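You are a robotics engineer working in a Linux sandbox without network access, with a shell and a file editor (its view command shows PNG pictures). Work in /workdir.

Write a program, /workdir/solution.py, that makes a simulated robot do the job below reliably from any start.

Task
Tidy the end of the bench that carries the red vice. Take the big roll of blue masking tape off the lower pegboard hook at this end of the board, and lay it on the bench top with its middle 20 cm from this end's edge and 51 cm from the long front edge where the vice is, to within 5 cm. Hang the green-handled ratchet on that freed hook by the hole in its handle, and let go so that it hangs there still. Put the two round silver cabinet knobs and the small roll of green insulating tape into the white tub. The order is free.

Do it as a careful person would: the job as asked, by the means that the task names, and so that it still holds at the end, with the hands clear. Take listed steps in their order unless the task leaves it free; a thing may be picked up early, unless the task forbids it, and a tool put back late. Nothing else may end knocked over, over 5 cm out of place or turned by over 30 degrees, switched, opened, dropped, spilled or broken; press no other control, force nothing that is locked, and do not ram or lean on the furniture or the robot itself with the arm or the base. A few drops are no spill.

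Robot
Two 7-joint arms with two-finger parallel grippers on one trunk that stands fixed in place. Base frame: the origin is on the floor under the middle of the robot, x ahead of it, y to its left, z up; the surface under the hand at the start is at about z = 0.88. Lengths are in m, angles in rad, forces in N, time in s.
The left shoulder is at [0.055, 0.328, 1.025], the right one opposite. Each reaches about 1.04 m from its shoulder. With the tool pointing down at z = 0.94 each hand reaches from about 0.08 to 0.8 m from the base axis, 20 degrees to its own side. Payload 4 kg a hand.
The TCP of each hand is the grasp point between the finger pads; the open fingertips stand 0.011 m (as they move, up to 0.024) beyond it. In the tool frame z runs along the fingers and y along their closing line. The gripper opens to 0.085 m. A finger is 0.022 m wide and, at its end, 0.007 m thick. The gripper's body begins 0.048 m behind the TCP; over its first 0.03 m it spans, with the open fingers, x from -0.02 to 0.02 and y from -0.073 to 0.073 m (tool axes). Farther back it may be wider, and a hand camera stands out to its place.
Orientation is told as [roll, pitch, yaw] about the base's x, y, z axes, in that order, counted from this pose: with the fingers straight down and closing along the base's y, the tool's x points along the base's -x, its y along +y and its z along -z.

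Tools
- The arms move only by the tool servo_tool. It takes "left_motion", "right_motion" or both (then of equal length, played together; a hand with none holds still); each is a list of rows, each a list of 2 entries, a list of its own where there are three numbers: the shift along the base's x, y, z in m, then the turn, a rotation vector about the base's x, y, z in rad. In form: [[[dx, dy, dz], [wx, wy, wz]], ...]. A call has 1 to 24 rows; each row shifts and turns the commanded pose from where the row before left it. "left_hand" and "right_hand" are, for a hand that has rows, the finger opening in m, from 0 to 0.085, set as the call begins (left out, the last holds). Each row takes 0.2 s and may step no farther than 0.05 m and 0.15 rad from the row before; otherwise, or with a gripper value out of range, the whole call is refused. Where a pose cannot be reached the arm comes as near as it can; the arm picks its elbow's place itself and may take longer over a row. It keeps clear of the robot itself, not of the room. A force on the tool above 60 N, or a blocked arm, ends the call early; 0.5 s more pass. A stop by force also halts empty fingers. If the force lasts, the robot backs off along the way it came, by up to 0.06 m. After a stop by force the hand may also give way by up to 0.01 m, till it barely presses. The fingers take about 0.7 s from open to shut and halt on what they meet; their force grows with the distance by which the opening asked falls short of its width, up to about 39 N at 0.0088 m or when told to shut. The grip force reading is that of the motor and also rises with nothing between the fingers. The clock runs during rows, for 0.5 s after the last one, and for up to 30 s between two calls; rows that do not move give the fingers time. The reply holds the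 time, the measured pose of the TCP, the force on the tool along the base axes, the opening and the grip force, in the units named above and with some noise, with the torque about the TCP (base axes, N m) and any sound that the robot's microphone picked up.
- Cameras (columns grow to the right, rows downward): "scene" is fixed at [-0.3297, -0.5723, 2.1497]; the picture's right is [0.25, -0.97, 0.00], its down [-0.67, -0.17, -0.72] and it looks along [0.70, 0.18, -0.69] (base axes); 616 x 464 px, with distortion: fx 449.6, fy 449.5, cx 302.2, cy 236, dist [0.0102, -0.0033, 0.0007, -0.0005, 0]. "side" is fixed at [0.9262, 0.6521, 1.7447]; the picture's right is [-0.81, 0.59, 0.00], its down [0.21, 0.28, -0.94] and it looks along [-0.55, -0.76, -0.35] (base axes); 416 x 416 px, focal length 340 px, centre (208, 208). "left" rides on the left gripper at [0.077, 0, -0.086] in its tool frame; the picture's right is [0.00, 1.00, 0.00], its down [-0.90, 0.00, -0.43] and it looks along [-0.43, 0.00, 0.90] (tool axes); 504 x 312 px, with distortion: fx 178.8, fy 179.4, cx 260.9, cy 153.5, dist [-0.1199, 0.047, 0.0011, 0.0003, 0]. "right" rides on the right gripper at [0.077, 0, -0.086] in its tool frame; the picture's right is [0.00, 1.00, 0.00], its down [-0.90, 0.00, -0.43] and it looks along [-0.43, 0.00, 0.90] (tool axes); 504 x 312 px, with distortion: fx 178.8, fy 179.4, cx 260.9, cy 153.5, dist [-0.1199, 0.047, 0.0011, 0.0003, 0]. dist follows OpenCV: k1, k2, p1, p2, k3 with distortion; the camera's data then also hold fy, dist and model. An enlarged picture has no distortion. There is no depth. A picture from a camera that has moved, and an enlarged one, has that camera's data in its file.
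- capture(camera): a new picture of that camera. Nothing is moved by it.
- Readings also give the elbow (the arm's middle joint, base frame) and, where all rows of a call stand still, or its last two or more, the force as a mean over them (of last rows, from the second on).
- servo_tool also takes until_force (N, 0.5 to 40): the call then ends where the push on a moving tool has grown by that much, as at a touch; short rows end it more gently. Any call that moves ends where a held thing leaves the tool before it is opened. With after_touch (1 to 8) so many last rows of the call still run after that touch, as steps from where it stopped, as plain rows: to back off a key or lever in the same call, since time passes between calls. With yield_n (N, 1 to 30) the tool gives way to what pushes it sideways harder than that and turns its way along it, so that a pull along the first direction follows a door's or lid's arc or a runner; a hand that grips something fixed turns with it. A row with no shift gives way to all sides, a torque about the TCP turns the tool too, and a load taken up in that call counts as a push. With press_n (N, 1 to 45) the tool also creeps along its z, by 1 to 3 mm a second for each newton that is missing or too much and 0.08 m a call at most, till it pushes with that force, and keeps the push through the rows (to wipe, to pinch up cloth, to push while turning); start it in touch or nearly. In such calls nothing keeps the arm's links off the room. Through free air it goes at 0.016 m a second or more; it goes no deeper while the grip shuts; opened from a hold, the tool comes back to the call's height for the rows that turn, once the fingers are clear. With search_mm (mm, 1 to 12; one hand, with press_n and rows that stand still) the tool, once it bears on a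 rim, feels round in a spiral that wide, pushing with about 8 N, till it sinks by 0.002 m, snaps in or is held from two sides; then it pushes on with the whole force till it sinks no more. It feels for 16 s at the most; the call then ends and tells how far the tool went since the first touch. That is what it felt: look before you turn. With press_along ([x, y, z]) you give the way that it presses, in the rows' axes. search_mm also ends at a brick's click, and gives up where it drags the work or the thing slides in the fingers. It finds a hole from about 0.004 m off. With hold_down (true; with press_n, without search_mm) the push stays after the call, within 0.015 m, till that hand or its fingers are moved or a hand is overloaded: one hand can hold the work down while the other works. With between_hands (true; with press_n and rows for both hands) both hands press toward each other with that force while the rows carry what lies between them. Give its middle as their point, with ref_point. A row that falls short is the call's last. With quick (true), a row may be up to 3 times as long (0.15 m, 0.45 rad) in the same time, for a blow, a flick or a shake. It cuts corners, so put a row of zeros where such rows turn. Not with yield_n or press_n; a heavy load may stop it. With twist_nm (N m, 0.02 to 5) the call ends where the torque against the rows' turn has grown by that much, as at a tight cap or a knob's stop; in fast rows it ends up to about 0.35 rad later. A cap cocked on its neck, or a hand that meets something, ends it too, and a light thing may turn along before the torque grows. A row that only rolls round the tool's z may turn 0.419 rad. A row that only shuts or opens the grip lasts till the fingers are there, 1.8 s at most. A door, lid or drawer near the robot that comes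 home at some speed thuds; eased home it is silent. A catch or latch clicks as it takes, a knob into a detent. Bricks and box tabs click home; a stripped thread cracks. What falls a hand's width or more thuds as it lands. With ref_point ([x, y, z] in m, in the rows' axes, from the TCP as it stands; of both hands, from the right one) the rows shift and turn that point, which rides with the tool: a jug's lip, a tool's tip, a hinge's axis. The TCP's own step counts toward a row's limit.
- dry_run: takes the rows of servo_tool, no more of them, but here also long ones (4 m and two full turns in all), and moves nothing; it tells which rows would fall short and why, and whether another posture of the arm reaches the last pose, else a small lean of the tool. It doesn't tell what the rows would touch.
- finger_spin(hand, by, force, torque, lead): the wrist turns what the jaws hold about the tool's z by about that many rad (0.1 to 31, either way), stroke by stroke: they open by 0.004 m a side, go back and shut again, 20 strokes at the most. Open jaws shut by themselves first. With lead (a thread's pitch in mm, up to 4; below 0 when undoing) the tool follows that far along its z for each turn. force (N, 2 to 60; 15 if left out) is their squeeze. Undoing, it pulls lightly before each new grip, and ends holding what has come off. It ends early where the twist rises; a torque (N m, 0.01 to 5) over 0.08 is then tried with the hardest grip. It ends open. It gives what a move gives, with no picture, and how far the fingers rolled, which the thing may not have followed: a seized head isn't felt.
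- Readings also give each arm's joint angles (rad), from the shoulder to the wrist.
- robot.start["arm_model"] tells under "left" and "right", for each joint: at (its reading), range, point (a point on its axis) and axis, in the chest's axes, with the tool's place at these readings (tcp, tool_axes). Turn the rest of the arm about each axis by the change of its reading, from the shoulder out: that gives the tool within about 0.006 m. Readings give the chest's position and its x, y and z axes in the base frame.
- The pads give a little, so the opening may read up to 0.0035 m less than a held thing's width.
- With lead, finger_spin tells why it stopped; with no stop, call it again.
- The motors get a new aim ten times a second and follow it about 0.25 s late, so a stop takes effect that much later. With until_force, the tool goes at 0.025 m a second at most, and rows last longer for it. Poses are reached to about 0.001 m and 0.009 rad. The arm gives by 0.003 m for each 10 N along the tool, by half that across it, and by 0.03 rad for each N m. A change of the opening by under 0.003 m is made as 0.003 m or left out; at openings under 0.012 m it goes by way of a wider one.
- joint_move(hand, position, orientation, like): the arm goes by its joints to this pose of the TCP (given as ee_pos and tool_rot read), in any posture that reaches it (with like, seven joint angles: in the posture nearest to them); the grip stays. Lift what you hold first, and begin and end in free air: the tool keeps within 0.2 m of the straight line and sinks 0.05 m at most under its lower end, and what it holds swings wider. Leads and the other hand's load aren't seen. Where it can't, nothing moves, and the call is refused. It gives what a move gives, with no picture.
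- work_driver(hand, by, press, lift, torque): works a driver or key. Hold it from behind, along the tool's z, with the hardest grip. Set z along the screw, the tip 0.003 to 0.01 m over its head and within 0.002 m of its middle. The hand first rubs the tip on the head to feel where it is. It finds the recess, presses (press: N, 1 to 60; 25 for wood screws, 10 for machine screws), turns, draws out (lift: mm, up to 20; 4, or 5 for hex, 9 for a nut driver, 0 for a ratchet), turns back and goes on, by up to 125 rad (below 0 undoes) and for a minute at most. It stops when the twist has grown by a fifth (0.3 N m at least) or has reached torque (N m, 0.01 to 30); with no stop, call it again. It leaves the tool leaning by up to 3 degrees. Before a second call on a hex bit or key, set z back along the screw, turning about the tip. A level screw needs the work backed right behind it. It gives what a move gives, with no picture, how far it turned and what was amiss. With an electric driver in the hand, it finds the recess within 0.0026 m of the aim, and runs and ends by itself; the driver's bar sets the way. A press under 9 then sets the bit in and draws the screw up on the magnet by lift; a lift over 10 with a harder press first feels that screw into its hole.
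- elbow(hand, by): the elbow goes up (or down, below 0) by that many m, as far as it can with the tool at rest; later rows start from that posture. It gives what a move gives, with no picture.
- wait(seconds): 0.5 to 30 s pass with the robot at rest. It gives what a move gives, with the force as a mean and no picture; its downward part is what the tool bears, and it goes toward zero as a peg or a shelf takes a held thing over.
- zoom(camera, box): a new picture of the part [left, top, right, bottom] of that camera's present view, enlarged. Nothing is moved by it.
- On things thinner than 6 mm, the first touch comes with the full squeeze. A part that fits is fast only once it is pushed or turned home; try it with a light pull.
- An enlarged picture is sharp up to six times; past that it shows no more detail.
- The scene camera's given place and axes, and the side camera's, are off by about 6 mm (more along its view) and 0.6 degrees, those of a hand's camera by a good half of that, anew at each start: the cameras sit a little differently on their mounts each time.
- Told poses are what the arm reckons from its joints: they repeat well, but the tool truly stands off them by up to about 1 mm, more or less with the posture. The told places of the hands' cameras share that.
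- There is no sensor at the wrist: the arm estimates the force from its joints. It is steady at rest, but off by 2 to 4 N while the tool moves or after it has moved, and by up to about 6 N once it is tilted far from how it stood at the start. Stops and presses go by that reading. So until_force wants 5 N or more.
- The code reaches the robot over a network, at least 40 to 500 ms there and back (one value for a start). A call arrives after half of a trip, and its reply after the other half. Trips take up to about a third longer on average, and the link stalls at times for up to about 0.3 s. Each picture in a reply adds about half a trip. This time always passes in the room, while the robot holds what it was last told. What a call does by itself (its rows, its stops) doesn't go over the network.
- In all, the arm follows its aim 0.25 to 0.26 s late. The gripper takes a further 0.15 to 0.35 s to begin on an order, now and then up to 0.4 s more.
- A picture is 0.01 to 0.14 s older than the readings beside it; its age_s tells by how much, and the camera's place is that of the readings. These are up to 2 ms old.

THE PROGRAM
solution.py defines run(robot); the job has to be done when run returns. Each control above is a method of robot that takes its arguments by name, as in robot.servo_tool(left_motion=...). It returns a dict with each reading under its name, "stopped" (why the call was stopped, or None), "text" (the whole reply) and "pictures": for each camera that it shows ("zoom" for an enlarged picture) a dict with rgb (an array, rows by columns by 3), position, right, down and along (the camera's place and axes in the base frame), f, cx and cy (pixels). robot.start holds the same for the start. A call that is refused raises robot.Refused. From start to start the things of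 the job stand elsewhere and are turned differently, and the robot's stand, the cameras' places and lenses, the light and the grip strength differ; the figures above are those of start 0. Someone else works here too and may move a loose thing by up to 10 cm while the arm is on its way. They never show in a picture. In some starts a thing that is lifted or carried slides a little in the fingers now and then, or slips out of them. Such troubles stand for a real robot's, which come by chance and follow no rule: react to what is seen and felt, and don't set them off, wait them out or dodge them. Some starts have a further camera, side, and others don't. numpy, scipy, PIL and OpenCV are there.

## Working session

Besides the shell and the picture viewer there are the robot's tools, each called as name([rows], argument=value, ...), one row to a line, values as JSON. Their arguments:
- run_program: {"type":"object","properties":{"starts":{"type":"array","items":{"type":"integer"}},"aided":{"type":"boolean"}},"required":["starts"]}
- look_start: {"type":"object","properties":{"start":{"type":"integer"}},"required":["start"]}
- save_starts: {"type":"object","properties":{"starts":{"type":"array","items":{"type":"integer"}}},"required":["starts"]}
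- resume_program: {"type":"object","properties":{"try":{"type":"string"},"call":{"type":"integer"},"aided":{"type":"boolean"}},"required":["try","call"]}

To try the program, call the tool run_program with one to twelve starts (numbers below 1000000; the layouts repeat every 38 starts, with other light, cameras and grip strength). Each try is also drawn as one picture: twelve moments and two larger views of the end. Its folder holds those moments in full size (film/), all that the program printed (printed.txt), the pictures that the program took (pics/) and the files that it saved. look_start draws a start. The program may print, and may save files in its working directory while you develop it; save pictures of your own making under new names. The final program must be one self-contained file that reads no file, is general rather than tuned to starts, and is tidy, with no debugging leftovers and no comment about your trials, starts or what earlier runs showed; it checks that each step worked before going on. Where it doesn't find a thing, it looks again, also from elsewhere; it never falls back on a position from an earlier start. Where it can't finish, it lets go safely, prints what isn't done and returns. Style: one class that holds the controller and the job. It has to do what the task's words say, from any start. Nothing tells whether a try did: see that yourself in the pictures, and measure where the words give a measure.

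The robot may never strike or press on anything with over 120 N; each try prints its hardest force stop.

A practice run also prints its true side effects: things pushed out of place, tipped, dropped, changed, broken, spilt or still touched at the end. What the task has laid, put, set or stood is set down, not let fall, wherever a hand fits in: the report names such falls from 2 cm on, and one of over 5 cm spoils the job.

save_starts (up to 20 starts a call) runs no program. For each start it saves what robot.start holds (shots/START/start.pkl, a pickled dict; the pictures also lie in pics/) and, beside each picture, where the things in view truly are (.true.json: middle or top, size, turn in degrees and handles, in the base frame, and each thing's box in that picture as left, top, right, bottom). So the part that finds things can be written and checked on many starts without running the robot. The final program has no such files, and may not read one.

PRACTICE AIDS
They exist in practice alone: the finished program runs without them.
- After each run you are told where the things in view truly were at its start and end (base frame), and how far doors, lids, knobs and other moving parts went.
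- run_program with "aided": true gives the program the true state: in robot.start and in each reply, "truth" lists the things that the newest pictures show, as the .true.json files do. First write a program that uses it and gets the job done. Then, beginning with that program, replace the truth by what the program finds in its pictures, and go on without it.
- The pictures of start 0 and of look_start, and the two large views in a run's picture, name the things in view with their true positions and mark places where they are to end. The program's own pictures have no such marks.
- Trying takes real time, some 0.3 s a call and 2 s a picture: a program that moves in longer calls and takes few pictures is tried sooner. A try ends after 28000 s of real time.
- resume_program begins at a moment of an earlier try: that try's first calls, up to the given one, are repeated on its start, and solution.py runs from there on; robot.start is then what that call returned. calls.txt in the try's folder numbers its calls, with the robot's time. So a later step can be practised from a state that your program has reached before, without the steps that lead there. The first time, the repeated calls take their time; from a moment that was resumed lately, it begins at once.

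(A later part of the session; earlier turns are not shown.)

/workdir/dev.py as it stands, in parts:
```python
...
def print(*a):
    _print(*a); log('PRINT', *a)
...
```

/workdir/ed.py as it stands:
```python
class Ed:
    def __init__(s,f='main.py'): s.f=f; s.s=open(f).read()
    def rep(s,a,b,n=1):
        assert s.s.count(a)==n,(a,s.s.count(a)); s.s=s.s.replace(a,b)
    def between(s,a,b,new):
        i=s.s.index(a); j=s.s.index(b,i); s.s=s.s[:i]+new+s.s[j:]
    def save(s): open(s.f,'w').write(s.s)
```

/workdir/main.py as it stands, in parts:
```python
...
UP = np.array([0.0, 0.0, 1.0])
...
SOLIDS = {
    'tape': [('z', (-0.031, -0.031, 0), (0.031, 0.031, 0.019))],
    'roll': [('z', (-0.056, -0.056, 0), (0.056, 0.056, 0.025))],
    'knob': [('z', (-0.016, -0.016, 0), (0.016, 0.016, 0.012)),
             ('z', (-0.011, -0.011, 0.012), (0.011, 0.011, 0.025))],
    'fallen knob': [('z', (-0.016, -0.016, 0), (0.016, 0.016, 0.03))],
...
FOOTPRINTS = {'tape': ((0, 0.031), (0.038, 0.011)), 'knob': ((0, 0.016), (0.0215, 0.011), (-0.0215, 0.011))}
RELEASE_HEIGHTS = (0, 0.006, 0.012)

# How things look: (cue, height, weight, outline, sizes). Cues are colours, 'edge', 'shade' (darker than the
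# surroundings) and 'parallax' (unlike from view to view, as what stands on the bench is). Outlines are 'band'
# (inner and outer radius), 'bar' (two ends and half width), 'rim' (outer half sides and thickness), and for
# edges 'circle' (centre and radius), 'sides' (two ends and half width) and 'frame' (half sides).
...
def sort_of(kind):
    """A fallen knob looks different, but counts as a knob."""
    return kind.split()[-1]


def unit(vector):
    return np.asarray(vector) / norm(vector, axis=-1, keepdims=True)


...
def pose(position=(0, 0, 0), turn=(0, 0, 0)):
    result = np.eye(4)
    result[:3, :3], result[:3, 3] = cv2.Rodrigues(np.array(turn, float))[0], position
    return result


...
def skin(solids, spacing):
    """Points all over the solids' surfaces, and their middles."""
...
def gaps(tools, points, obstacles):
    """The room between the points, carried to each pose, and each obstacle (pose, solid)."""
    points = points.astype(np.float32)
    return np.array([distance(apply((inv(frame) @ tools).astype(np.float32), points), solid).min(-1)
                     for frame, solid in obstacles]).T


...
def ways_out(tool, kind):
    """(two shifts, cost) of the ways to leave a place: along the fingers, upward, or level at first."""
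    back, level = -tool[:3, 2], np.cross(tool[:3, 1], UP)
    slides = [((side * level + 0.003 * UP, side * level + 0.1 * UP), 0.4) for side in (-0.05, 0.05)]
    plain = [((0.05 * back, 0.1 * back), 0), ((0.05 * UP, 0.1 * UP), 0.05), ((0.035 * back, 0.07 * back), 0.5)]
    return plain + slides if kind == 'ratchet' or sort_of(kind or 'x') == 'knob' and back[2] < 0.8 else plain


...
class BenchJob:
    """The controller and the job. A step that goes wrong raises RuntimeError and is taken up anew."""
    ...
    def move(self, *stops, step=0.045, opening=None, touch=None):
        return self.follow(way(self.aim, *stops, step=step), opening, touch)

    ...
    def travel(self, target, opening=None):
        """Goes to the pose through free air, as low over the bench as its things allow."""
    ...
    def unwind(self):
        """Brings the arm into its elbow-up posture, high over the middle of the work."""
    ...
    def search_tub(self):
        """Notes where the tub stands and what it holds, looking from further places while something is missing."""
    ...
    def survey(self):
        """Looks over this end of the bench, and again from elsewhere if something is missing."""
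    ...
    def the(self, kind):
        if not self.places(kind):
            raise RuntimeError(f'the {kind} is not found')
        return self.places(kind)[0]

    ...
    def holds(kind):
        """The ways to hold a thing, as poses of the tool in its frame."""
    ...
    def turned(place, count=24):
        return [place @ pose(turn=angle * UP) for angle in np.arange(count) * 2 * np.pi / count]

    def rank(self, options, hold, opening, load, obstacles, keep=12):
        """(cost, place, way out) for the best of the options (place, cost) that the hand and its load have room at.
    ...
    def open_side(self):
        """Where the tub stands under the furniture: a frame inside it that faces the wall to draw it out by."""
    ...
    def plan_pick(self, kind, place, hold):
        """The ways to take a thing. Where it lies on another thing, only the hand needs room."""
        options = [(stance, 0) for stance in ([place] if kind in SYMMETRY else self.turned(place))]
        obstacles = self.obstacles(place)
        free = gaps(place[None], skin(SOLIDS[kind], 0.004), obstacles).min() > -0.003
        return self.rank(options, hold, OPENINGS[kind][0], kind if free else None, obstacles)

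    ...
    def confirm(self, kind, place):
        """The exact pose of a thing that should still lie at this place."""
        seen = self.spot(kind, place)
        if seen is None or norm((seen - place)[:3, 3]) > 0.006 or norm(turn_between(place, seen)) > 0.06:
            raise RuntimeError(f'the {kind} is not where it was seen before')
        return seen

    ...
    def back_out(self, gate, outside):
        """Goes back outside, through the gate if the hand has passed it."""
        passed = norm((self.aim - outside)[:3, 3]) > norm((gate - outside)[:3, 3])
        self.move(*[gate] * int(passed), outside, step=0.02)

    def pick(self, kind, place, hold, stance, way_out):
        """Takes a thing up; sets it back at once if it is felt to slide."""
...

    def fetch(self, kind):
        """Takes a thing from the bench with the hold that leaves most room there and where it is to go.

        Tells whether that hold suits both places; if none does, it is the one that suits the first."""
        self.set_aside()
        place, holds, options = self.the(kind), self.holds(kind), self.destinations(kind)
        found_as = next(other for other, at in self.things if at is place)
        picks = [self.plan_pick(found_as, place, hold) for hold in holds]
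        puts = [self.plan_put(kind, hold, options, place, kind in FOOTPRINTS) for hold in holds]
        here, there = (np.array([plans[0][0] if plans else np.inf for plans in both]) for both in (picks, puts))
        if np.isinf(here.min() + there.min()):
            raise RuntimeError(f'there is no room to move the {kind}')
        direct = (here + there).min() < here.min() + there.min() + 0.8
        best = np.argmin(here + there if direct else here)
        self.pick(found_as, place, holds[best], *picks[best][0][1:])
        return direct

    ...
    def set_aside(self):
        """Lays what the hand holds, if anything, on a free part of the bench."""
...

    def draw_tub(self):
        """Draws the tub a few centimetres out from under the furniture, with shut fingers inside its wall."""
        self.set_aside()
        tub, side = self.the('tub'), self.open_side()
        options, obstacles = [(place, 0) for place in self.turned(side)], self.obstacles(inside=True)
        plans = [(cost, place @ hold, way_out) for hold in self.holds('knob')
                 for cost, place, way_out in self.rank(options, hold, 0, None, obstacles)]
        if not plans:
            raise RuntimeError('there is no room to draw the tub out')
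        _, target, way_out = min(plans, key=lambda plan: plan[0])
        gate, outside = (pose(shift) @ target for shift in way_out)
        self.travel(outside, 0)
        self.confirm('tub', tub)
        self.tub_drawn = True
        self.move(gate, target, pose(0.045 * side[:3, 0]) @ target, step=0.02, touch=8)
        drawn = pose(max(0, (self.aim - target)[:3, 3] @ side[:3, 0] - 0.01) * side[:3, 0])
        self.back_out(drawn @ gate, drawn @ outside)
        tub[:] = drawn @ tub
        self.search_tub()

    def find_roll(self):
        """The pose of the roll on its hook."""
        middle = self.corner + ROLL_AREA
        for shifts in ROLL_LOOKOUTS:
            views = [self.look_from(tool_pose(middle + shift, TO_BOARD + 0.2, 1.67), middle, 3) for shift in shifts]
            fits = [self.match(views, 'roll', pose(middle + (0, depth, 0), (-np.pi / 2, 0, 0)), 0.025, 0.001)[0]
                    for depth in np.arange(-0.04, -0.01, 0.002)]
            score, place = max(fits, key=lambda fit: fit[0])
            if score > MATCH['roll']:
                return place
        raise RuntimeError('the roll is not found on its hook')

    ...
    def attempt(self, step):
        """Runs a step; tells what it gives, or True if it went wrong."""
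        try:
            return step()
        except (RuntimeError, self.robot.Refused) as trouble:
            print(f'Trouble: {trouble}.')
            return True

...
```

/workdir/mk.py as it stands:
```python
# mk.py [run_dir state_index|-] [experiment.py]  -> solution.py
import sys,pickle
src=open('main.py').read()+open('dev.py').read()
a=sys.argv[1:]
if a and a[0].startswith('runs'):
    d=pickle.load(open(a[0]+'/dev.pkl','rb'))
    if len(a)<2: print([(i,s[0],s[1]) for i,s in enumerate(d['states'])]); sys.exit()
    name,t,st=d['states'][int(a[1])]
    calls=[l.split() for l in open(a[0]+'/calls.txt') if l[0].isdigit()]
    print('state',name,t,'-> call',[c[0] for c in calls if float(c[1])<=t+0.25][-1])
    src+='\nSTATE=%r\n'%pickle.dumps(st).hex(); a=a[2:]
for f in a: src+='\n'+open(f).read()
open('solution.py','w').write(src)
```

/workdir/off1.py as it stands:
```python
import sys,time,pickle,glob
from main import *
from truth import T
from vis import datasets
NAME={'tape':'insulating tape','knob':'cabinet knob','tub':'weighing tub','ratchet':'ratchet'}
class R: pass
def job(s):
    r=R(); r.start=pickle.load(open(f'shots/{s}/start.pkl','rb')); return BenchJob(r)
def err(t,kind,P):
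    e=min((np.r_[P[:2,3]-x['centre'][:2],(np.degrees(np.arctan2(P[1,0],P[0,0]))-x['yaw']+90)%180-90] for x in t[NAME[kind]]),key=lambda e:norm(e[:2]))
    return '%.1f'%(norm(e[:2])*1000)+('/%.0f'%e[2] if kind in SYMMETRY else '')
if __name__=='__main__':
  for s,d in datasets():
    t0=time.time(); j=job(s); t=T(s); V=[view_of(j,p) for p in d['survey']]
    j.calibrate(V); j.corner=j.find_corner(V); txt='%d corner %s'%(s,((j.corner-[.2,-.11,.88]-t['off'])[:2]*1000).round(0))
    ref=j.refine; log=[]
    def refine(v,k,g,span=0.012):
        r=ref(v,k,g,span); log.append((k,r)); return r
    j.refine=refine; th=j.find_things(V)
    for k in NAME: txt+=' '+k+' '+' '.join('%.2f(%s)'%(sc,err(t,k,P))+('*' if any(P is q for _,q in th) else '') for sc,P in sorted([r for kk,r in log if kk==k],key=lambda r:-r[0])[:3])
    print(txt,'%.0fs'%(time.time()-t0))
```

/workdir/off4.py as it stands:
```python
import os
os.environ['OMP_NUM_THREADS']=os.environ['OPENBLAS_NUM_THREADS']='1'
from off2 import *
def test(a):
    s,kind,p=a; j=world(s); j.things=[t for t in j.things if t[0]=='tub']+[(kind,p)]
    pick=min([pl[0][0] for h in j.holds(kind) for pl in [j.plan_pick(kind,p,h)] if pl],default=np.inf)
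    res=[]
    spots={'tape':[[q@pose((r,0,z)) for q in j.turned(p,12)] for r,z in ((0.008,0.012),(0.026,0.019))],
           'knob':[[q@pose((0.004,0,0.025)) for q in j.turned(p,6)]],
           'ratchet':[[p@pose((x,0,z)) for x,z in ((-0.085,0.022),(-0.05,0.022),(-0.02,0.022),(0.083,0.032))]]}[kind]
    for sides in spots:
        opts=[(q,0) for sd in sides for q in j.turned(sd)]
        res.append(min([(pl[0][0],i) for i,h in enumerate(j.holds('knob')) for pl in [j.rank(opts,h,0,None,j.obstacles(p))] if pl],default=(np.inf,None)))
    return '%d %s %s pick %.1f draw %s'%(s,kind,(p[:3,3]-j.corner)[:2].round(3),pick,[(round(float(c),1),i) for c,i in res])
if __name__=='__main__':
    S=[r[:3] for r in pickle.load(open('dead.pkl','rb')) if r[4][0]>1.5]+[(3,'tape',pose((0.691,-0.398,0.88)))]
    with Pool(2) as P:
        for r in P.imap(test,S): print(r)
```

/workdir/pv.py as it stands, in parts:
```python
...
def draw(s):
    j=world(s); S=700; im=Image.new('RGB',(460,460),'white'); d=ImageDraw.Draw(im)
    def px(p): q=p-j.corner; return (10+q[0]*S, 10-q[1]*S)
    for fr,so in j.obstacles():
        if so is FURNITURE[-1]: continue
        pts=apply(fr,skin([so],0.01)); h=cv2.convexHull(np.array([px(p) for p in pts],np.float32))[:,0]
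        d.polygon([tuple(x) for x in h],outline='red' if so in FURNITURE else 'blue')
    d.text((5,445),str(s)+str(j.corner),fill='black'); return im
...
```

```bash
cd /workdir && python3 mk.py runs/066_start3; grep -n "SURVEY\|PRINT" runs/066_start3/log.txt | head -12 | cut -c1-330; cat off2.py | head -40; time python3 off4.py
```

```text
[(0, 'deliver tape', 34.9), (1, 'pick tape', 34.9), (2, 'deliver tape', 171.5), (3, 'deliver tape', 291.3), (4, 'deliver knob', 413.5), (5, 'pick knob', 413.5), (6, 'put ', 451.5), (7, 'deliver knob', 470.4), (8, 'pick knob', 470.4), (9, 'put ', 491.3), (10, 'deliver ratchet', 509.7), (11, 'pick ratchet', 509.7), (12, 'put ', 530.9), (13, 'unhook_roll ', 554.7), (14, 'deliver roll', 578.4), (15, 'put ', 578.4), (16, 'hang_ratchet ', 591.8), (17, 'pick ratchet', 596.4), (18, 'thread ', 608.7), (19, 'deliver tape', 644.4), (20, 'deliver tape', 762.0), (21, 'deliver tape', 882.4), (22, 'deliver tape', 1004.2), (23, 'deliver tape', 1127.1), (24, 'deliver tape', 1249.7), (25, 'end', 1394.6)]
12:SURVEY corner (0.2490 -0.1610 0.8800) tub(0.6750 -0.2350 0.8800) yaw 1.0 ratchet(0.5680 -0.5631 0.8800) yaw 174.2 tape(0.6040 -0.3700 0.8800) yaw -90.0 knob(0.4870 -0.2290 0.8800) yaw -90.0 knob(0.2950 -0.6250 0.8800) yaw -90.0 tub: []
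21:PRINT Trouble: the fingers did not shut on the tape.
47:SURVEY corner (0.2490 -0.1610 0.8800) tub(0.6750 -0.2340 0.8800) yaw 0.4 ratchet(0.5680 -0.5631 0.8800) yaw 174.6 tape(0.6910 -0.3980 0.8800) yaw -88.9 knob(0.4870 -0.2290 0.8800) yaw -88.9 knob(0.2950 -0.6250 0.8800) yaw -88.9 tub: []
49:PRINT Trouble: there is no room to move the tape.
75:SURVEY corner (0.2490 -0.1610 0.8800) tub(0.6750 -0.2350 0.8800) yaw 0.6 ratchet(0.5680 -0.5631 0.8800) yaw 174.8 tape(0.6910 -0.3980 0.8800) yaw -89.5 knob(0.4870 -0.2290 0.8800) yaw -89.5 knob(0.2950 -0.6250 0.8800) yaw -89.5 tub: []
77:PRINT Trouble: there is no room to move the tape.
103:SURVEY corner (0.2490 -0.1610 0.8800) tub(0.6750 -0.2340 0.8800) yaw 0.7 ratchet(0.5680 -0.5631 0.8800) yaw 174.9 tape(0.6910 -0.3980 0.8800) yaw -89.4 knob(0.4870 -0.2290 0.8800) yaw -89.4 knob(0.2950 -0.6250 0.8800) yaw -89.4 tub: []
203:PRINT Trouble: there is no room to move the tape.
229:SURVEY corner (0.2490 -0.1610 0.8800) tub(0.6750 -0.2340 0.8800) yaw 0.8 roll(0.4460 -0.6690 0.8800) yaw -89.2 tape(0.6910 -0.3980 0.8800) yaw -89.2 tub: ['knob', 'knob']
231:PRINT Trouble: there is no room to move the tape.
257:SURVEY corner (0.2490 -0.1610 0.8800) tub(0.6750 -0.2340 0.8800) yaw 1.0 roll(0.4460 -0.6690 0.8800) yaw -89.1 tape(0.6910 -0.3980 0.8800) yaw -89.1 tub: ['knob', 'knob']
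259:PRINT Trouble: there is no room to move the tape.
import os
os.environ['OMP_NUM_THREADS']=os.environ['OPENBLAS_NUM_THREADS']='1'
from off1 import *
from multiprocessing import Pool
def world(s):
    j=job(s%38); t=T(s); j.corner=np.array([.2,-.11,.88])+t['off']
    j.things=[(k,pose((*x['centre'][:2],BENCH),np.radians(x['yaw'])*UP*(k in SYMMETRY))) for k in NAME for x in t[NAME[k]]]
    return j
def mingap(j,tool,pts,obs,out):
    g=np.min([gaps((pose(s)@tool)[None],pts,obs)[0] for s in (*np.linspace(0,out[0],11),*np.linspace(*out,11))],0); return '%.0f#%d%s'%(g.min()*1000,g.argmin(),'v' if out[1][2]>0.0999 and norm(out[1][:2])<1e-4 else 'L' if norm(out[0][:2])<1e-4 else '')
def sim(j,kinds=('tape','knob','knob','ratchet')):
    txt=[]
    def pick(kind,place,hold,st,out):
        txt.append('| %s l%d g%s'%(kind[0],np.degrees(tool_angles(st@hold)[1]),mingap(j,st@hold,body(OPENINGS[kind][0],(kind,hold),0.3),j.obstacles(place),out)))
        j.things=[x for x in j.things if x[1] is not place]; j.held=(kind,hold)
    def put(dst,out,inside=False):
        tub=j.the('tub') if inside else None
        kind,hold=j.held; txt.append(mingap(j,dst@hold,body(OPENINGS[kind][3],j.held,0.3),j.obstacles(None,inside),out)); j.held=None
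        if tub is None: j.things.append((kind,dst)); return
        spot=inv(tub)@dst; txt.append('(%d %d %d)'%tuple((spot[:3,3]*1000).round()-(0,0,3))); spot[2,3]=TUB_FLOOR; j.in_tub.append((kind,spot))
    j.pick=pick; j.put=put
    side=j.open_side(); txt.append('oh%.2f'%j.overhang(j.the('tub')).mean())
    if side is not None:
        tub=j.the('tub'); obs=j.obstacles(inside=True)
        c,t,out=min([(c,p@h,o) for h in j.holds('knob') for c,p,o in j.rank([(p,0) for p in j.turned(side)],h,0,None,obs)],key=lambda p:p[0])
        txt.append('DRAW %s l%d g%s'%(side[:2,0].round(1),np.degrees(tool_angles(t)[1]),mingap(j,t,body(0,None,0.3),obs,out)))
        tub[:]=pose(0.035*side[:3,0])@tub; txt.append('oh%.2f'%j.overhang(tub).mean())
    for kind in kinds:
        try:
            n=len(j.in_tub); j.deliver(kind)
            if (not j.ratchet_ready()) if kind=='ratchet' else len(j.in_tub)==n: txt.append('AGAIN'); j.deliver(kind)
        except RuntimeError as e: txt.append('| !!'+str(e))
    if 'ratchet' in kinds: txt.append('' if j.ratchet_ready() else '!!notready')
    return ' '.join(txt)
def one(s):
    t0=time.time(); return '%d %s %.0fs'%(s,sim(world(s)),time.time()-t0)
if __name__=='__main__':
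  with Pool(os.cpu_count()) as p:
    for r in p.imap(one,list(map(int,sys.argv[1:])) or range(38)): print(r,flush=True)
3 tape [ 0.424 -0.228] pick 0.7 draw [(0.4, 6), (0.3, 5)]
5 ratchet [ 0.424 -0.442] pick 0.6 draw [(0.0, 0)]
6 tape [ 0.447 -0.232] pick inf draw [(7.2, 6), (0.7, 6)]
7 ratchet [ 0.475 -0.442] pick inf draw [(0.0, 1)]
8 knob [ 0.034 -0.043] pick 0.3 draw [(0.1, 3)]
9 knob [ 0.401 -0.417] pick 0.4 draw [(0.3, 5)]
10 knob [ 0.423 -0.322] pick inf draw [(inf, None)]
10 knob [ 0.429 -0.327] pick inf draw [(inf, None)]
11 ratchet [ 0.391 -0.318] pick inf draw [(0.0, 0)]
11 ratchet [ 0.39  -0.406] pick 4.3 draw [(0.0, 0)]
12 ratchet [ 0.351 -0.372] pick 1.9 draw [(0.0, 0)]
13 knob [ 0.402 -0.283] pick inf draw [(10.5, 5)]
13 knob [ 0.454 -0.231] pick 0.6 draw [(1.0, 6)]
13 knob [ 0.424 -0.262] pick 7.0 draw [(inf, None)]
14 knob [ 0.436 -0.386] pick 2.1 draw [(2.4, 6)]
14 knob [ 0.377 -0.332] pick inf draw [(0.2, 4)]
14 knob [ 0.382 -0.339] pick 3.9 draw [(0.2, 4)]
16 ratchet [ 0.374 -0.396] pick inf draw [(0.0, 0)]
20 knob [ 0.43  -0.416] pick 0.4 draw [(0.5, 6)]
25 knob [ 0.048 -0.054] pick 3.6 draw [(0.1, 3)]
26 tape [ 0.441 -0.269] pick inf draw [(inf, None), (6.8, 6)]
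26 tape [ 0.424 -0.281] pick inf draw [(10.3, 6), (3.9, 5)]
27 knob [ 0.056 -0.066] pick 1.2 draw [(0.1, 3)]
27 knob [ 0.06  -0.056] pick 7.4 draw [(0.1, 3)]
28 knob [ 0.391 -0.399] pick 0.3 draw [(0.2, 5)]
30 knob [ 0.421 -0.327] pick 3.9 draw [(inf, None)]
30 knob [ 0.389 -0.228] pick 0.3 draw [(0.2, 5)]
30 knob [ 0.408 -0.254] pick 0.6 draw [(1.7, 6)]
30 knob [ 0.4   -0.214] pick 5.2 draw [(0.3, 5)]
33 ratchet [ 0.272 -0.348] pick inf draw [(0.0, 0)]
37 knob [ 0.36  -0.335] pick 0.5 draw [(0.1, 4)]
3 tape [ 0.441 -0.238] pick 10.2 draw [(5.3, 6), (0.6, 6)]
real	1m7.401s
user	1m55.111s
sys	0m12.094s
```

```bash
cd /workdir && cp main.py main_v8a.py && python3 - <<'E'
from ed import Ed
e=Ed('main.py')
e.rep("""    return plain + slides if kind == 'ratchet' or sort_of(kind or 'x') == 'knob' and back[2] < 0.8 else plain
""","""    return plain + slides if kind == 'ratchet' or kind in ('knob', 'fallen knob') and back[2] < 0.8 else plain
""")
e.rep("""RELEASE_HEIGHTS = (0, 0.006, 0.012)
""","""RELEASE_HEIGHTS = (0, 0.006, 0.012)
# Points on a thing's top at which fingers can draw it along.
TOPS = {'tape': [(0.025 * np.cos(a), 0.025 * np.sin(a), 0.019) for a in np.arange(12) * np.pi / 6],
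        'knob': [(0, 0, 0.025)], 'ratchet': [(x, 0, 0.022) for x in (-0.07, -0.045, -0.02)] + [(0.083, 0, 0.032)]}
""")
e.between("    def draw_tub(self):","    def find_roll(self):",'''    def draw_tub(self):
        """Draws the tub a few centimetres out from under the furniture, with shut fingers inside its wall."""
        self.set_aside()
        tub, side = self.the('tub'), self.open_side()
        drawn = self.draw('tub', tub, [side], 0.045 * side[:3, 0])
        self.tub_drawn = True
        tub[:] = pose(max(0, drawn - 0.01) * side[:3, 0]) @ tub
        self.search_tub()

''')
e.rep('''    def fetch(self, kind):
''','''    def draw(self, kind, place, spots, shift):
        """Sets shut fingers on the freest of the spots of a thing and draws it along; gives how far they went."""
        options = [(turned, 0) for spot in spots for turned in self.turned(spot)]
        obstacles = self.obstacles(inside=True) if kind == 'tub' else self.obstacles(place)
        plans = [(cost, spot @ hold, way_out) for hold in self.holds('knob')
                 for cost, spot, way_out in self.rank(options, hold, 0, None, obstacles)]
        if not plans:
            raise RuntimeError(f'there is no room to draw the {kind} out')
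        _, target, way_out = min(plans, key=lambda plan: plan[0])
        gate, outside = (pose(out) @ target for out in way_out)
        self.travel(outside, 0)
        self.confirm(kind, place)
        self.move(gate, target, step=0.02, touch=6)
        if kind != 'tub':
            self.move(pose(-0.008 * UP) @ target, step=0.002, touch=5)
            self.move(pose(-0.002 * UP) @ self.aim)
        start = self.aim
        self.move(pose(shift) @ start, step=0.02, touch=8 if kind == 'tub' else 15)
        drawn = (self.aim - start)[:3, 3] @ unit(shift)
        self.back_out(*(pose(drawn * unit(shift)) @ stop for stop in (gate, outside)))
        return drawn

    def draw_out(self, kind, place):
        """Draws a thing that no hold has room at to where it lies most freely."""
        def room(shift):
            way = np.array([pose(part * shift) @ place for part in (0.3, 0.6, 1)])
            on_bench = (way[-1, :3, 3] - self.corner) * (1, -1, 0) + UP > 0.05
            return on_bench.all(), gaps(way, skin(SOLIDS[kind], 0.008), self.obstacles(place)).min(1).sum()

        shift = max((0.06 * turned[:3, 0] for turned in self.turned(place)), key=room)
        self.draw(kind, place, [place @ pose(top) for top in TOPS[sort_of(kind)]], shift)

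    def fetch(self, kind):
''')
e.save()
E
cat > e_drag.py <<'E'
def EXPERIMENT(j):
    p=j.the('tape'); j.draw_out('tape',p)
    j.unwind(); j.survey(); print([(k,p[:2,3].round(3)) for k,p in j.things])
E
python3 mk.py runs/066_start3 2 e_drag.py
```

```text
state deliver tape 171.5 -> call 70
```

resume_program(try="066_start3", call=70)

```text
start 3: the program ran to its end; ended at 248 s after 30 calls; force stops 0; side effects: none; picture: runs/067_start3/film.png
truly, at the start (base frame, m): masking tape middle [0.452, -0.844, 1.591], turned -11.0 degrees; ratchet middle [0.569, -0.563, 0.896], turned 174.0 degrees; bottom right pegboard hook top [0.452, -0.811, 1.629], turned 180.0 degrees; insulating tape middle [0.605, -0.369, 0.889], turned -24.0 degrees; weighing tub inside top [0.675, -0.234, 0.883], turned -179.0 degrees; cabinet knob middle [0.487, -0.228, 0.892], turned -162.0 degrees; cabinet knob middle [0.296, -0.624, 0.892], turned -156.0 degrees; vice jaw middle [0.39, -0.147, 0.958], slid to 0.0 (shut 0.0, open 0.064); vice screw handle middle [0.366, -0.057, 0.93], turned to 0.0 degrees (shut 0.0, open 3840.0); weighing tub middle [0.675, -0.234, 0.905], turned -179.0 degrees
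truly, at the end (base frame, m): masking tape middle [0.452, -0.844, 1.591], turned -11.0 degrees; ratchet middle [0.569, -0.563, 0.896], turned 174.0 degrees; bottom right pegboard hook top [0.452, -0.811, 1.629], turned 180.0 degrees; insulating tape middle [0.643, -0.355, 0.889], turned -23.0 degrees; weighing tub inside top [0.675, -0.234, 0.883], turned -179.0 degrees; cabinet knob middle [0.487, -0.228, 0.892], turned -162.0 degrees; cabinet knob middle [0.296, -0.624, 0.892], turned -156.0 degrees; vice jaw middle [0.39, -0.147, 0.958], slid to 0.0 (shut 0.0, open 0.064); weighing tub middle [0.675, -0.234, 0.905], turned -179.0 degrees; vice screw handle middle [0.366, -0.057, 0.93], turned to 0.0 degrees (shut 0.0, open 3840.0); bench grinder wheels middle [0.82, -0.48, 1.005], turned to 0.0 degrees (shut 0.0, open 180.0)
truly, parts that move: vice jaw slides from 0 (shut) to 64 (open) mm: 0 at the start, 0 to 0 on the way, 0 at the end; vice screw handle turns from 0 (shut) to 3840 (open) degrees: 0 at the start, 0 to 0 on the way, 0 at the end; bench grinder wheels turns from 0 (shut) to 180 (open) degrees: 0 at the start, 0 to 0 on the way, 0 at the end; bench grinder switch turns from -7 (shut) to 7 (open) degrees: -7 at the start, -7 to -7 on the way, -7 at the end
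[('tub', array([ 0.675, -0.235])), ('ratchet', array([ 0.568, -0.563])), ('tape', array([ 0.642, -0.356])), ('knob', array([ 0.487, -0.229])), ('knob', array([ 0.295, -0.625]))]
```

```bash
cd /workdir && head -12 runs/067_start3/log.txt | cut -c1-260
```

```text
  mv t=180.2 (0.5720 -0.3754 0.9696) hlb [-14.0, 60.0, -0.0] err [ 0.4 -0.4  0.3] w 0.0 F [-2.3, -1.9, -1.6] q [0.8, 0.5, 1.0, 2.5, 0.1, -0.7, -0.5] el 1.39  
SPOT tape view 0 score 0.83 (0.6900 -0.3990 0.8800) yaw -88.9 shift [-1. -1.]
  mv t=185.9 (0.6557 -0.3963 0.9203) hlb [-14.0, 60.0, -0.0] err [-0.1 -0.4  0.8] w 0.0 F [-3.5, -3.1, 1.1] q [0.6, 0.7, 0.8, 2.2, 0.2, -0.7, -0.6] el 1.34 stopped in row 6 (right hand): the force on the tool changed by as much as was asked; the  
  mv t=187.4 (0.6555 -0.3963 0.9203) hlb [-14.0, 60.0, -0.0] err [-0.3 -0.4  8.8] w 0.0 F [-2.5, -2.1, 0.8] q [0.6, 0.7, 0.8, 2.2, 0.2, -0.7, -0.6] el 1.34 stopped in row 3 (right hand): the force on the tool changed by as much as was asked; the  
  mv t=188.4 (0.6556 -0.3963 0.9202) hlb [-14.0, 61.0, -0.0] err [0.1 0.  1.9] w 0.0 F [-3.1, -2.2, 3.3] q [0.6, 0.7, 0.8, 2.2, 0.2, -0.7, -0.6] el 1.34  
  mv t=191.5 (0.6136 -0.3545 0.9203) hlb [-14.0, 61.0, -0.0] err [1.3 0.2 2. ] w 0.0 F [-1.9, -2.7, 2.2] q [0.7, 0.7, 0.8, 2.4, 0.0, -0.7, -0.6] el 1.34  
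  mv t=194.9 (0.5291 -0.3334 0.9692) hlb [-14.0, 60.0, 0.0] err [ 0.7 -0.  -0.1] w 0.0 F [-2.4, -3.5, -2.0] q [-0.1, 0.4, -0.5, 2.5, -0.8, -0.9, 0.4] el 1.42  
  mv t=199.9 (0.4201 -0.3789 1.1604) hlb [-90.0, -0.0, 0.0] err [0.1 1.1 0.4] w 0.0 F [-2.8, -1.1, -0.1] q [-0.6, 0.2, -0.6, 1.4, -3.1, -1.7, 1.6] el 1.44  
  mv t=220.6 (0.4244 -0.4539 1.1743) hlb [57.0, 8.0, -0.0] err [-0.7 -0.1  0.6] w 0.0 F [-1.9, 0.4, -1.0] q [-0.6, 0.2, -0.1, 1.3, -0.1, 1.7, 1.4] el 1.44  
  mv t=226.0 (0.4585 -0.1550 1.1743) hlb [-90.0, 8.0, -0.0] err [-1.8  0.9  0.6] w 0.0 F [-1.0, -0.8, 0.3] q [0.5, 0.4, -0.0, 1.0, 0.1, 1.8, -2.1] el 1.42  
  mv t=228.3 (0.2980 -0.1556 1.1740) hlb [-90.0, 8.0, 0.0] err [-2.3  0.3  0.3] w 0.0 F [0.0, -0.9, -0.6] q [0.6, 0.0, -0.1, 1.4, 0.1, 1.8, -2.3] el 1.44  
  mv t=230.9 (0.2979 -0.3357 1.1743) hlb [-90.0, 8.0, -0.0] err [-2.4  0.2  0.6] w 0.0 F [-1.6, 0.0, -0.2] q [0.4, -0.2, 0.2, 1.6, 0.2, 1.7, -1.7] el 1.44  
```

```bash
cd /workdir && python3 - <<'E'
from ed import Ed
e=Ed('main.py')
e.between("    def draw(self, kind, place, spots, shift):","    def fetch(self, kind):",'''    def draw(self, kind, place, spots, shift):
        """Draws a thing along with shut fingers at the freest of the spots; gives how far the fingers went.

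        They stand inside the tub's wall, and press on top of anything else."""
        options = [(turned, 0) for spot in spots for turned in self.turned(spot)]
        inside = kind == 'tub'
        obstacles = self.obstacles(None if inside else place, inside)
        plans = [(cost, spot @ hold, way_out) for hold in self.holds('knob')
                 for cost, spot, way_out in self.rank(options, hold, 0, None, obstacles)]
        if not plans:
            raise RuntimeError(f'there is no room to draw the {kind} out')
        _, target, way_out = min(plans, key=lambda plan: plan[0])
        gate, outside = (pose(out) @ target for out in way_out)
        self.travel(outside, 0)
        self.confirm(kind, place)
        self.move(gate, target, pose(-0.006 * UP * (not inside)) @ target, step=0.02, touch=6)
        start = pose(-0.002 * UP * (not inside)) @ self.aim
        self.move(start)
        self.move(pose(shift) @ start, step=0.02, touch=8)
        drawn = (self.aim - start)[:3, 3] @ unit(shift)
        self.back_out(*(pose(drawn * unit(shift)) @ stop for stop in (gate, outside)))
        return drawn

    def draw_out(self, kind, place):
        """Draws a thing to where it lies more freely on the bench."""
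        def room(shift):
            places = np.array([pose(part * shift) @ place for part in (0.3, 0.6, 1)])
            x, y, _ = places[-1, :3, 3] - self.corner
            return min(x, -y) > 0.04, gaps(places, skin(SOLIDS[kind], 0.008), self.obstacles(place)).min(1).sum()

        shift = max((0.06 * turned[:3, 0] for turned in self.turned(place)), key=room)
        self.draw(kind, place, [place @ pose(top) for top in TOPS[sort_of(kind)]], shift)

''')
e.save()
E
cat > e_drag.py <<'E'
def EXPERIMENT(j):
    H=BenchJob.holds
    def lean(h): return abs(np.arccos(-h[2,2]))
    def only(l): j.holds=lambda k:[h for h in H(k) if abs(lean(h)-l)<0.06]
    def state(): return [(k,(p[:2,3]*1000).round().astype(int).tolist()) for k,p in j.things if k!='tub']
    def sv(): j.unwind(); j.survey()
    sv()
    for kind,i,l in (('knob',0,1.05),('knob',1,0.4),('ratchet',0,0.4),('knob',0,0.75)):
        try:
            only(l); k,p=[t for t in j.things if sort_of(t[0])==kind][i]; a=p[:2,3].copy(); j.draw_out(k,p); sv()
            print('draw',k,l,(a*1000).round(),[s for s in state() if sort_of(s[0])==kind])
        except RuntimeError as e: print('draw',kind,l,e); sv()
    for kind,l in (('knob',1.05),('knob',0.75),('tape',1.05),('tape',0.85),('ratchet',1.05)):
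        try:
            only(l); k,p=[t for t in j.things if sort_of(t[0])==kind][0]
            c,h,pl=min([(pl[0][0],h,pl[0]) for h in j.holds(kind) for pl in [j.plan_pick(k,p,h)] if pl],key=lambda x:x[0],default=(0,None,None))
            if h is None: print('pick',kind,l,'no plan'); continue
            j.pick(k,p,h,*pl[1:]); w=j.reading['right_opening']; j.set_aside(); print('pick',kind,l,'ok',w)
        except RuntimeError as e: print('pick',kind,l,e); j.attempt(j.set_aside); sv()
E
python3 mk.py e_drag.py
```

```text
(no output)
```

```bash
cd /workdir && tail -25 solution.py | head -30 && python3 -c "import ast;ast.parse(open('solution.py').read())" && ls runs | tail -3
```

```text
    job = Dev(robot)
    if STATE: job.__dict__.update(pickle.loads(bytes.fromhex(STATE)))
    try: (EXPERIMENT or Dev.work)(job)
    except Exception: print(traceback.format_exc()[-900:])
    finish(job)

def EXPERIMENT(j):
    H=BenchJob.holds
    def lean(h): return abs(np.arccos(-h[2,2]))
    def only(l): j.holds=lambda k:[h for h in H(k) if abs(lean(h)-l)<0.06]
    def state(): return [(k,(p[:2,3]*1000).round().astype(int).tolist()) for k,p in j.things if k!='tub']
    def sv(): j.unwind(); j.survey()
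    sv()
    for kind,i,l in (('knob',0,1.05),('knob',1,0.4),('ratchet',0,0.4),('knob',0,0.75)):
        try:
            only(l); k,p=[t for t in j.things if sort_of(t[0])==kind][i]; a=p[:2,3].copy(); j.draw_out(k,p); sv()
            print('draw',k,l,(a*1000).round(),[s for s in state() if sort_of(s[0])==kind])
        except RuntimeError as e: print('draw',kind,l,e); sv()
    for kind,l in (('knob',1.05),('knob',0.75),('tape',1.05),('tape',0.85),('ratchet',1.05)):
        try:
            only(l); k,p=[t for t in j.things if sort_of(t[0])==kind][0]
            c,h,pl=min([(pl[0][0],h,pl[0]) for h in j.holds(kind) for pl in [j.plan_pick(k,p,h)] if pl],key=lambda x:x[0],default=(0,None,None))
            if h is None: print('pick',kind,l,'no plan'); continue
            j.pick(k,p,h,*pl[1:]); w=j.reading['right_opening']; j.set_aside(); print('pick',kind,l,'ok',w)
        except RuntimeError as e: print('pick',kind,l,e); j.attempt(j.set_aside); sv()
066_start17
066_start3
067_start3
```

run_program(starts=[0,4,7,220])

```text
start 0: the program ran to its end; ended at 365 s after 157 calls; force stops 0; side effects: none; picture: runs/068_start0/film.png
truly, at the start (base frame, m): masking tape middle [0.402, -0.794, 1.591], turned -11.0 degrees; ratchet middle [0.469, -0.521, 0.896], turned 169.0 degrees; bottom right pegboard hook top [0.402, -0.761, 1.629], turned 180.0 degrees; insulating tape middle [0.371, -0.331, 0.889], turned -139.0 degrees; weighing tub inside top [0.5, -0.383, 0.883], turned -84.0 degrees; cabinet knob middle [0.448, -0.197, 0.892], turned 44.0 degrees; cabinet knob middle [0.223, -0.349, 0.892], turned 155.0 degrees; weighing tub middle [0.5, -0.383, 0.905], turned -84.0 degrees; vice jaw middle [0.34, -0.097, 0.958], slid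 to 0.0 (shut 0.0, open 0.064); vice screw handle middle [0.316, -0.007, 0.93], turned to 0.0 degrees (shut 0.0, open 3840.0); bench grinder wheels middle [0.77, -0.43, 1.005], turned to 0.0 degrees (shut 0.0, open 180.0)
truly, at the end (base frame, m): masking tape middle [0.402, -0.794, 1.591], turned -11.0 degrees; ratchet middle [0.469, -0.521, 0.896], turned 169.0 degrees; bottom right pegboard hook top [0.402, -0.761, 1.629], turned 180.0 degrees; insulating tape middle [0.371, -0.331, 0.889], turned -139.0 degrees; weighing tub inside top [0.5, -0.383, 0.883], turned -84.0 degrees; cabinet knob middle [0.543, -0.691, 0.892], turned 99.0 degrees; cabinet knob middle [0.261, -0.691, 0.892], turned 148.0 degrees; weighing tub middle [0.5, -0.383, 0.905], turned -84.0 degrees; vice jaw middle [0.34, -0.097, 0.958], slid to 0.0 (shut 0.0, open 0.064); vice screw handle middle [0.316, -0.007, 0.93], turned to 0.0 degrees (shut 0.0, open 3840.0); bench grinder wheels middle [0.77, -0.43, 1.005], turned to 0.0 degrees (shut 0.0, open 180.0)
truly, parts that move: vice jaw slides from 0 (shut) to 64 (open) mm: 0 at the start, 0 to 0 on the way, 0 at the end; vice screw handle turns from 0 (shut) to 3840 (open) degrees: 0 at the start, 0 to 0 on the way, 0 at the end; bench grinder wheels turns from 0 (shut) to 180 (open) degrees: 0 at the start, 0 to 0 on the way, 0 at the end; bench grinder switch turns from -7 (shut) to 7 (open) degrees: -7 at the start, -7 to -7 on the way, -7 at the end
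draw knob 1.05 the knob is not where it was seen before
draw knob 0.4 [ 224. -348.] [('knob', [449, -197]), ('knob', [225, -351])]
draw ratchet 0.4 [ 470. -520.] [('ratchet', [469, -520])]
draw knob 0.75 the arm was stopped: stopped in row 2 (right hand): the arm was blocked; the commanded pose is now the measured one
pick knob 1.05 ok 0.0314
pick knob 0.75 ok 0.0314
.the('tub')) @ a[0])[:3, 3] * 1000).round()); return getattr(BenchJob, n)(self, *a)
                                                                                                                                                                                     ~~~~~~~~~~~~~~~~~~~~^^^^^^^^^^
  File "solution.py", line 906, in pick
    self.travel(pose(way_out[1]) @ stance @ hold, OPENINGS[kind][0])
    ~~~~~~~~~~~^^^^^^^^^^^^^^^^^^^^^^^^^^^^^^^^^^^^^^^^^^^^^^^^^^^^^
  File "solution.py", line 435, in travel
    self.reading = self.robot.elbow(hand='right', by=float(sag))
                   ~~~~~~~~~~~~~~~~^^^^^^^^^^^^^^^^^^^^^^^^^^^^^
           ~~~~~~~~~~~~^^
Refused: 0.4428588004008972 is not a number from -0.4 to 0.4

start 4: the program ran to its end; ended at 422 s after 178 calls; force stops 0; side effects: none; picture: runs/068_start4/film.png
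truly, at the start (base frame, m): masking tape middle [0.402, -0.794, 1.591], turned -11.0 degrees; ratchet middle [0.439, -0.361, 0.896], turned -135.0 degrees; bottom right pegboard hook top [0.402, -0.761, 1.629], turned 180.0 degrees; insulating tape middle [0.599, -0.154, 0.889], turned -118.0 degrees; weighing tub inside top [0.753, -0.268, 0.883], turned 97.0 degrees; cabinet knob middle [0.231, -0.399, 0.892], turned 2.0 degrees; cabinet knob middle [0.225, -0.304, 0.892], turned -5.0 degrees; vice jaw middle [0.34, -0.097, 0.958], slid to 0.0 (shut 0.0, open 0.064); vice screw handle middle [0.316, -0.007, 0.93], turned to 0.0 degrees (shut 0.0, open 3840.0); bench grinder wheels middle [0.77, -0.43, 1.005], turned to 0.0 degrees (shut 0.0, open 180.0); weighing tub middle [0.753, -0.268, 0.905], turned 97.0 degrees
truly, at the end (base frame, m): masking tape middle [0.402, -0.794, 1.591], turned -11.0 degrees; ratchet middle [0.436, -0.412, 0.896], turned -135.0 degrees; bottom right pegboard hook top [0.402, -0.761, 1.629], turned 180.0 degrees; insulating tape middle [0.259, -0.515, 0.889], turned -163.0 degrees; weighing tub inside top [0.753, -0.268, 0.883], turned 97.0 degrees; cabinet knob middle [0.54, -0.551, 0.892], turned 56.0 degrees; cabinet knob middle [0.54, -0.69, 0.892], turned 36.0 degrees; vice screw handle middle [0.316, -0.007, 0.93], turned to 0.0 degrees (shut 0.0, open 3840.0); vice jaw middle [0.34, -0.097, 0.958], slid to 0.0 (shut 0.0, open 0.064); bench grinder wheels middle [0.77, -0.43, 1.005], turned to 0.0 degrees (shut 0.0, open 180.0)
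truly, parts that move: vice jaw slides from 0 (shut) to 64 (open) mm: 0 at the start, 0 to 0 on the way, 0 at the end; vice screw handle turns from 0 (shut) to 3840 (open) degrees: 0 at the start, 0 to 0 on the way, 0 at the end; bench grinder wheels turns from 0 (shut) to 180 (open) degrees: 0 at the start, 0 to 0 on the way, 0 at the end; bench grinder switch turns from -7 (shut) to 7 (open) degrees: -7 at the start, -7 to -7 on the way, -7 at the end
draw knob 1.05 there is no room to draw the knob out
draw knob 0.4 [ 231. -400.] [('knob', [225, -304]), ('knob', [231, -400])]
draw ratchet 0.4 [ 439. -361.] [('ratchet', [436, -401])]
draw knob 0.75 [ 225. -304.] [('knob', [236, -359]), ('knob', [231, -400])]
pick knob 1.05 ok 0.0311
pick knob 0.75 ok 0.0311
pick tape 1.05 ok 0.015
pick tape 0.85 ok 0.014
pick ratchet 1.05 ok 0.0157

start 7: the program ran to its end; ended at 50 s after 24 calls; force stops 0; side effects: none; picture: runs/068_start7/film.png
truly, at the start (base frame, m): masking tape middle [0.402, -0.794, 1.591], turned -11.0 degrees; ratchet middle [0.583, -0.575, 0.896], turned 91.0 degrees; bottom right pegboard hook top [0.402, -0.761, 1.629], turned 180.0 degrees; insulating tape middle [0.616, -0.202, 0.889], turned -65.0 degrees; weighing tub inside top [0.477, -0.194, 0.883], turned -93.0 degrees; cabinet knob middle [0.364, -0.557, 0.892], turned -2.0 degrees; cabinet knob middle [0.383, -0.405, 0.892], turned -102.0 degrees; weighing tub middle [0.477, -0.194, 0.905], turned -93.0 degrees; vice jaw middle [0.34, -0.097, 0.958], slid to 0.0 (shut 0.0, open 0.064); vice screw handle middle [0.316, -0.007, 0.93], turned to 0.0 degrees (shut 0.0, open 3840.0); bench grinder wheels middle [0.77, -0.43, 1.005], turned to 0.0 degrees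 (shut 0.0, open 180.0)
truly, at the end (base frame, m): masking tape middle [0.402, -0.794, 1.591], turned -11.0 degrees; ratchet middle [0.583, -0.575, 0.896], turned 91.0 degrees; bottom right pegboard hook top [0.402, -0.761, 1.629], turned 180.0 degrees; insulating tape middle [0.616, -0.202, 0.889], turned -65.0 degrees; weighing tub inside top [0.477, -0.194, 0.883], turned -93.0 degrees; cabinet knob middle [0.364, -0.557, 0.892], turned -2.0 degrees; cabinet knob middle [0.383, -0.405, 0.892], turned -102.0 degrees; weighing tub middle [0.477, -0.194, 0.905], turned -93.0 degrees; vice jaw middle [0.34, -0.097, 0.958], slid to 0.0 (shut 0.0, open 0.064); vice screw handle middle [0.316, -0.007, 0.93], turned to 0.0 degrees (shut 0.0, open 3840.0)
truly, parts that move: vice jaw slides from 0 (shut) to 64 (open) mm: 0 at the start, 0 to 0 on the way, 0 at the end; vice screw handle turns from 0 (shut) to 3840 (open) degrees: 0 at the start, 0 to 0 on the way, 0 at the end; bench grinder wheels turns from 0 (shut) to 180 (open) degrees: 0 at the start, 0 to 0 on the way, 0 at the end; bench grinder switch turns from -7 (shut) to 7 (open) degrees: -7 at the start, -7 to -7 on the way, -7 at the end
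t_of(t[0])==kind][i]; a=p[:2,3].copy(); j.draw_out(k,p); sv()
                                                                                    ~~~~~~~~~~^^^^^
  File "solution.py", line 948, in draw_out
    self.draw(kind, place, [place @ pose(top) for top in TOPS[sort_of(kind)]], shift)
    ~~~~~~~~~^^^^^^^^^^^^^^^^^^^^^^^^^^^^^^^^^^^^^^^^^^^^^^^^^^^^^^^^^^^^^^^^^^^^^^^^
  File "solution.py", line 930, in draw
    self.travel(outside, 0)
    ~~~~~~~~~~~^^^^^^^^^^^^
  File "solution.py", line 435, in travel
    self.reading = self.robot.elbow(hand='right', by=float(sag))
                   ~~~~~~~~~~~~~~~~^^^^^^^^^^^^^^^^^^^^^^^^^^^^^
           ~~~~~~~~~~~~^^
Refused: 0.4400899038579986 is not a number from -0.4 to 0.4

start 220: the program ran to its end; ended at 55 s after 24 calls; force stops 0; side effects: none; picture: runs/068_start220/film.png
truly, at the start (base frame, m): masking tape middle [0.402, -0.794, 1.591], turned -11.0 degrees; ratchet middle [0.359, -0.478, 0.896], turned 40.0 degrees; bottom right pegboard hook top [0.402, -0.761, 1.629], turned 180.0 degrees; insulating tape middle [0.519, -0.224, 0.889], turned 87.0 degrees; weighing tub inside top [0.68, -0.271, 0.883], turned -25.0 degrees; cabinet knob middle [0.558, -0.407, 0.892], turned 66.0 degrees; cabinet knob middle [0.261, -0.26, 0.892], turned -169.0 degrees; vice jaw middle [0.34, -0.097, 0.958], slid to 0.0 (shut 0.0, open 0.064); vice screw handle middle [0.316, -0.007, 0.93], turned to 0.0 degrees (shut 0.0, open 3840.0); weighing tub middle [0.68, -0.271, 0.905], turned -25.0 degrees; bench grinder wheels middle [0.77, -0.43, 1.005], turned to 0.0 degrees (shut 0.0, open 180.0)
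truly, at the end (base frame, m): masking tape middle [0.402, -0.794, 1.591], turned -11.0 degrees; ratchet middle [0.359, -0.478, 0.896], turned 40.0 degrees; bottom right pegboard hook top [0.402, -0.761, 1.629], turned 180.0 degrees; insulating tape middle [0.519, -0.224, 0.889], turned 87.0 degrees; weighing tub inside top [0.68, -0.271, 0.883], turned -25.0 degrees; cabinet knob middle [0.558, -0.407, 0.892], turned 66.0 degrees; cabinet knob middle [0.261, -0.26, 0.892], turned -169.0 degrees; vice jaw middle [0.34, -0.097, 0.958], slid to 0.0 (shut 0.0, open 0.064); vice screw handle middle [0.316, -0.007, 0.93], turned to 0.0 degrees (shut 0.0, open 3840.0)
truly, parts that move: vice jaw slides from 0 (shut) to 64 (open) mm: 0 at the start, 0 to 0 on the way, 0 at the end; vice screw handle turns from 0 (shut) to 3840 (open) degrees: 0 at the start, 0 to 0 on the way, 0 at the end; bench grinder wheels turns from 0 (shut) to 180 (open) degrees: 0 at the start, 0 to 0 on the way, 0 at the end; bench grinder switch turns from -7 (shut) to 7 (open) degrees: -7 at the start, -7 to -7 on the way, -7 at the end
t_of(t[0])==kind][i]; a=p[:2,3].copy(); j.draw_out(k,p); sv()
                                                                                    ~~~~~~~~~~^^^^^
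  File "solution.py", line 948, in draw_out
    self.draw(kind, place, [place @ pose(top) for top in TOPS[sort_of(kind)]], shift)
    ~~~~~~~~~^^^^^^^^^^^^^^^^^^^^^^^^^^^^^^^^^^^^^^^^^^^^^^^^^^^^^^^^^^^^^^^^^^^^^^^^
  File "solution.py", line 930, in draw
    self.travel(outside, 0)
    ~~~~~~~~~~~^^^^^^^^^^^^
  File "solution.py", line 435, in travel
    self.reading = self.robot.elbow(hand='right', by=float(sag))
                   ~~~~~~~~~~~~~~~~^^^^^^^^^^^^^^^^^^^^^^^^^^^^^
           ~~~~~~~~~~~~^^
Refused: 0.5172484999629922 is not a number from -0.4 to 0.4
```

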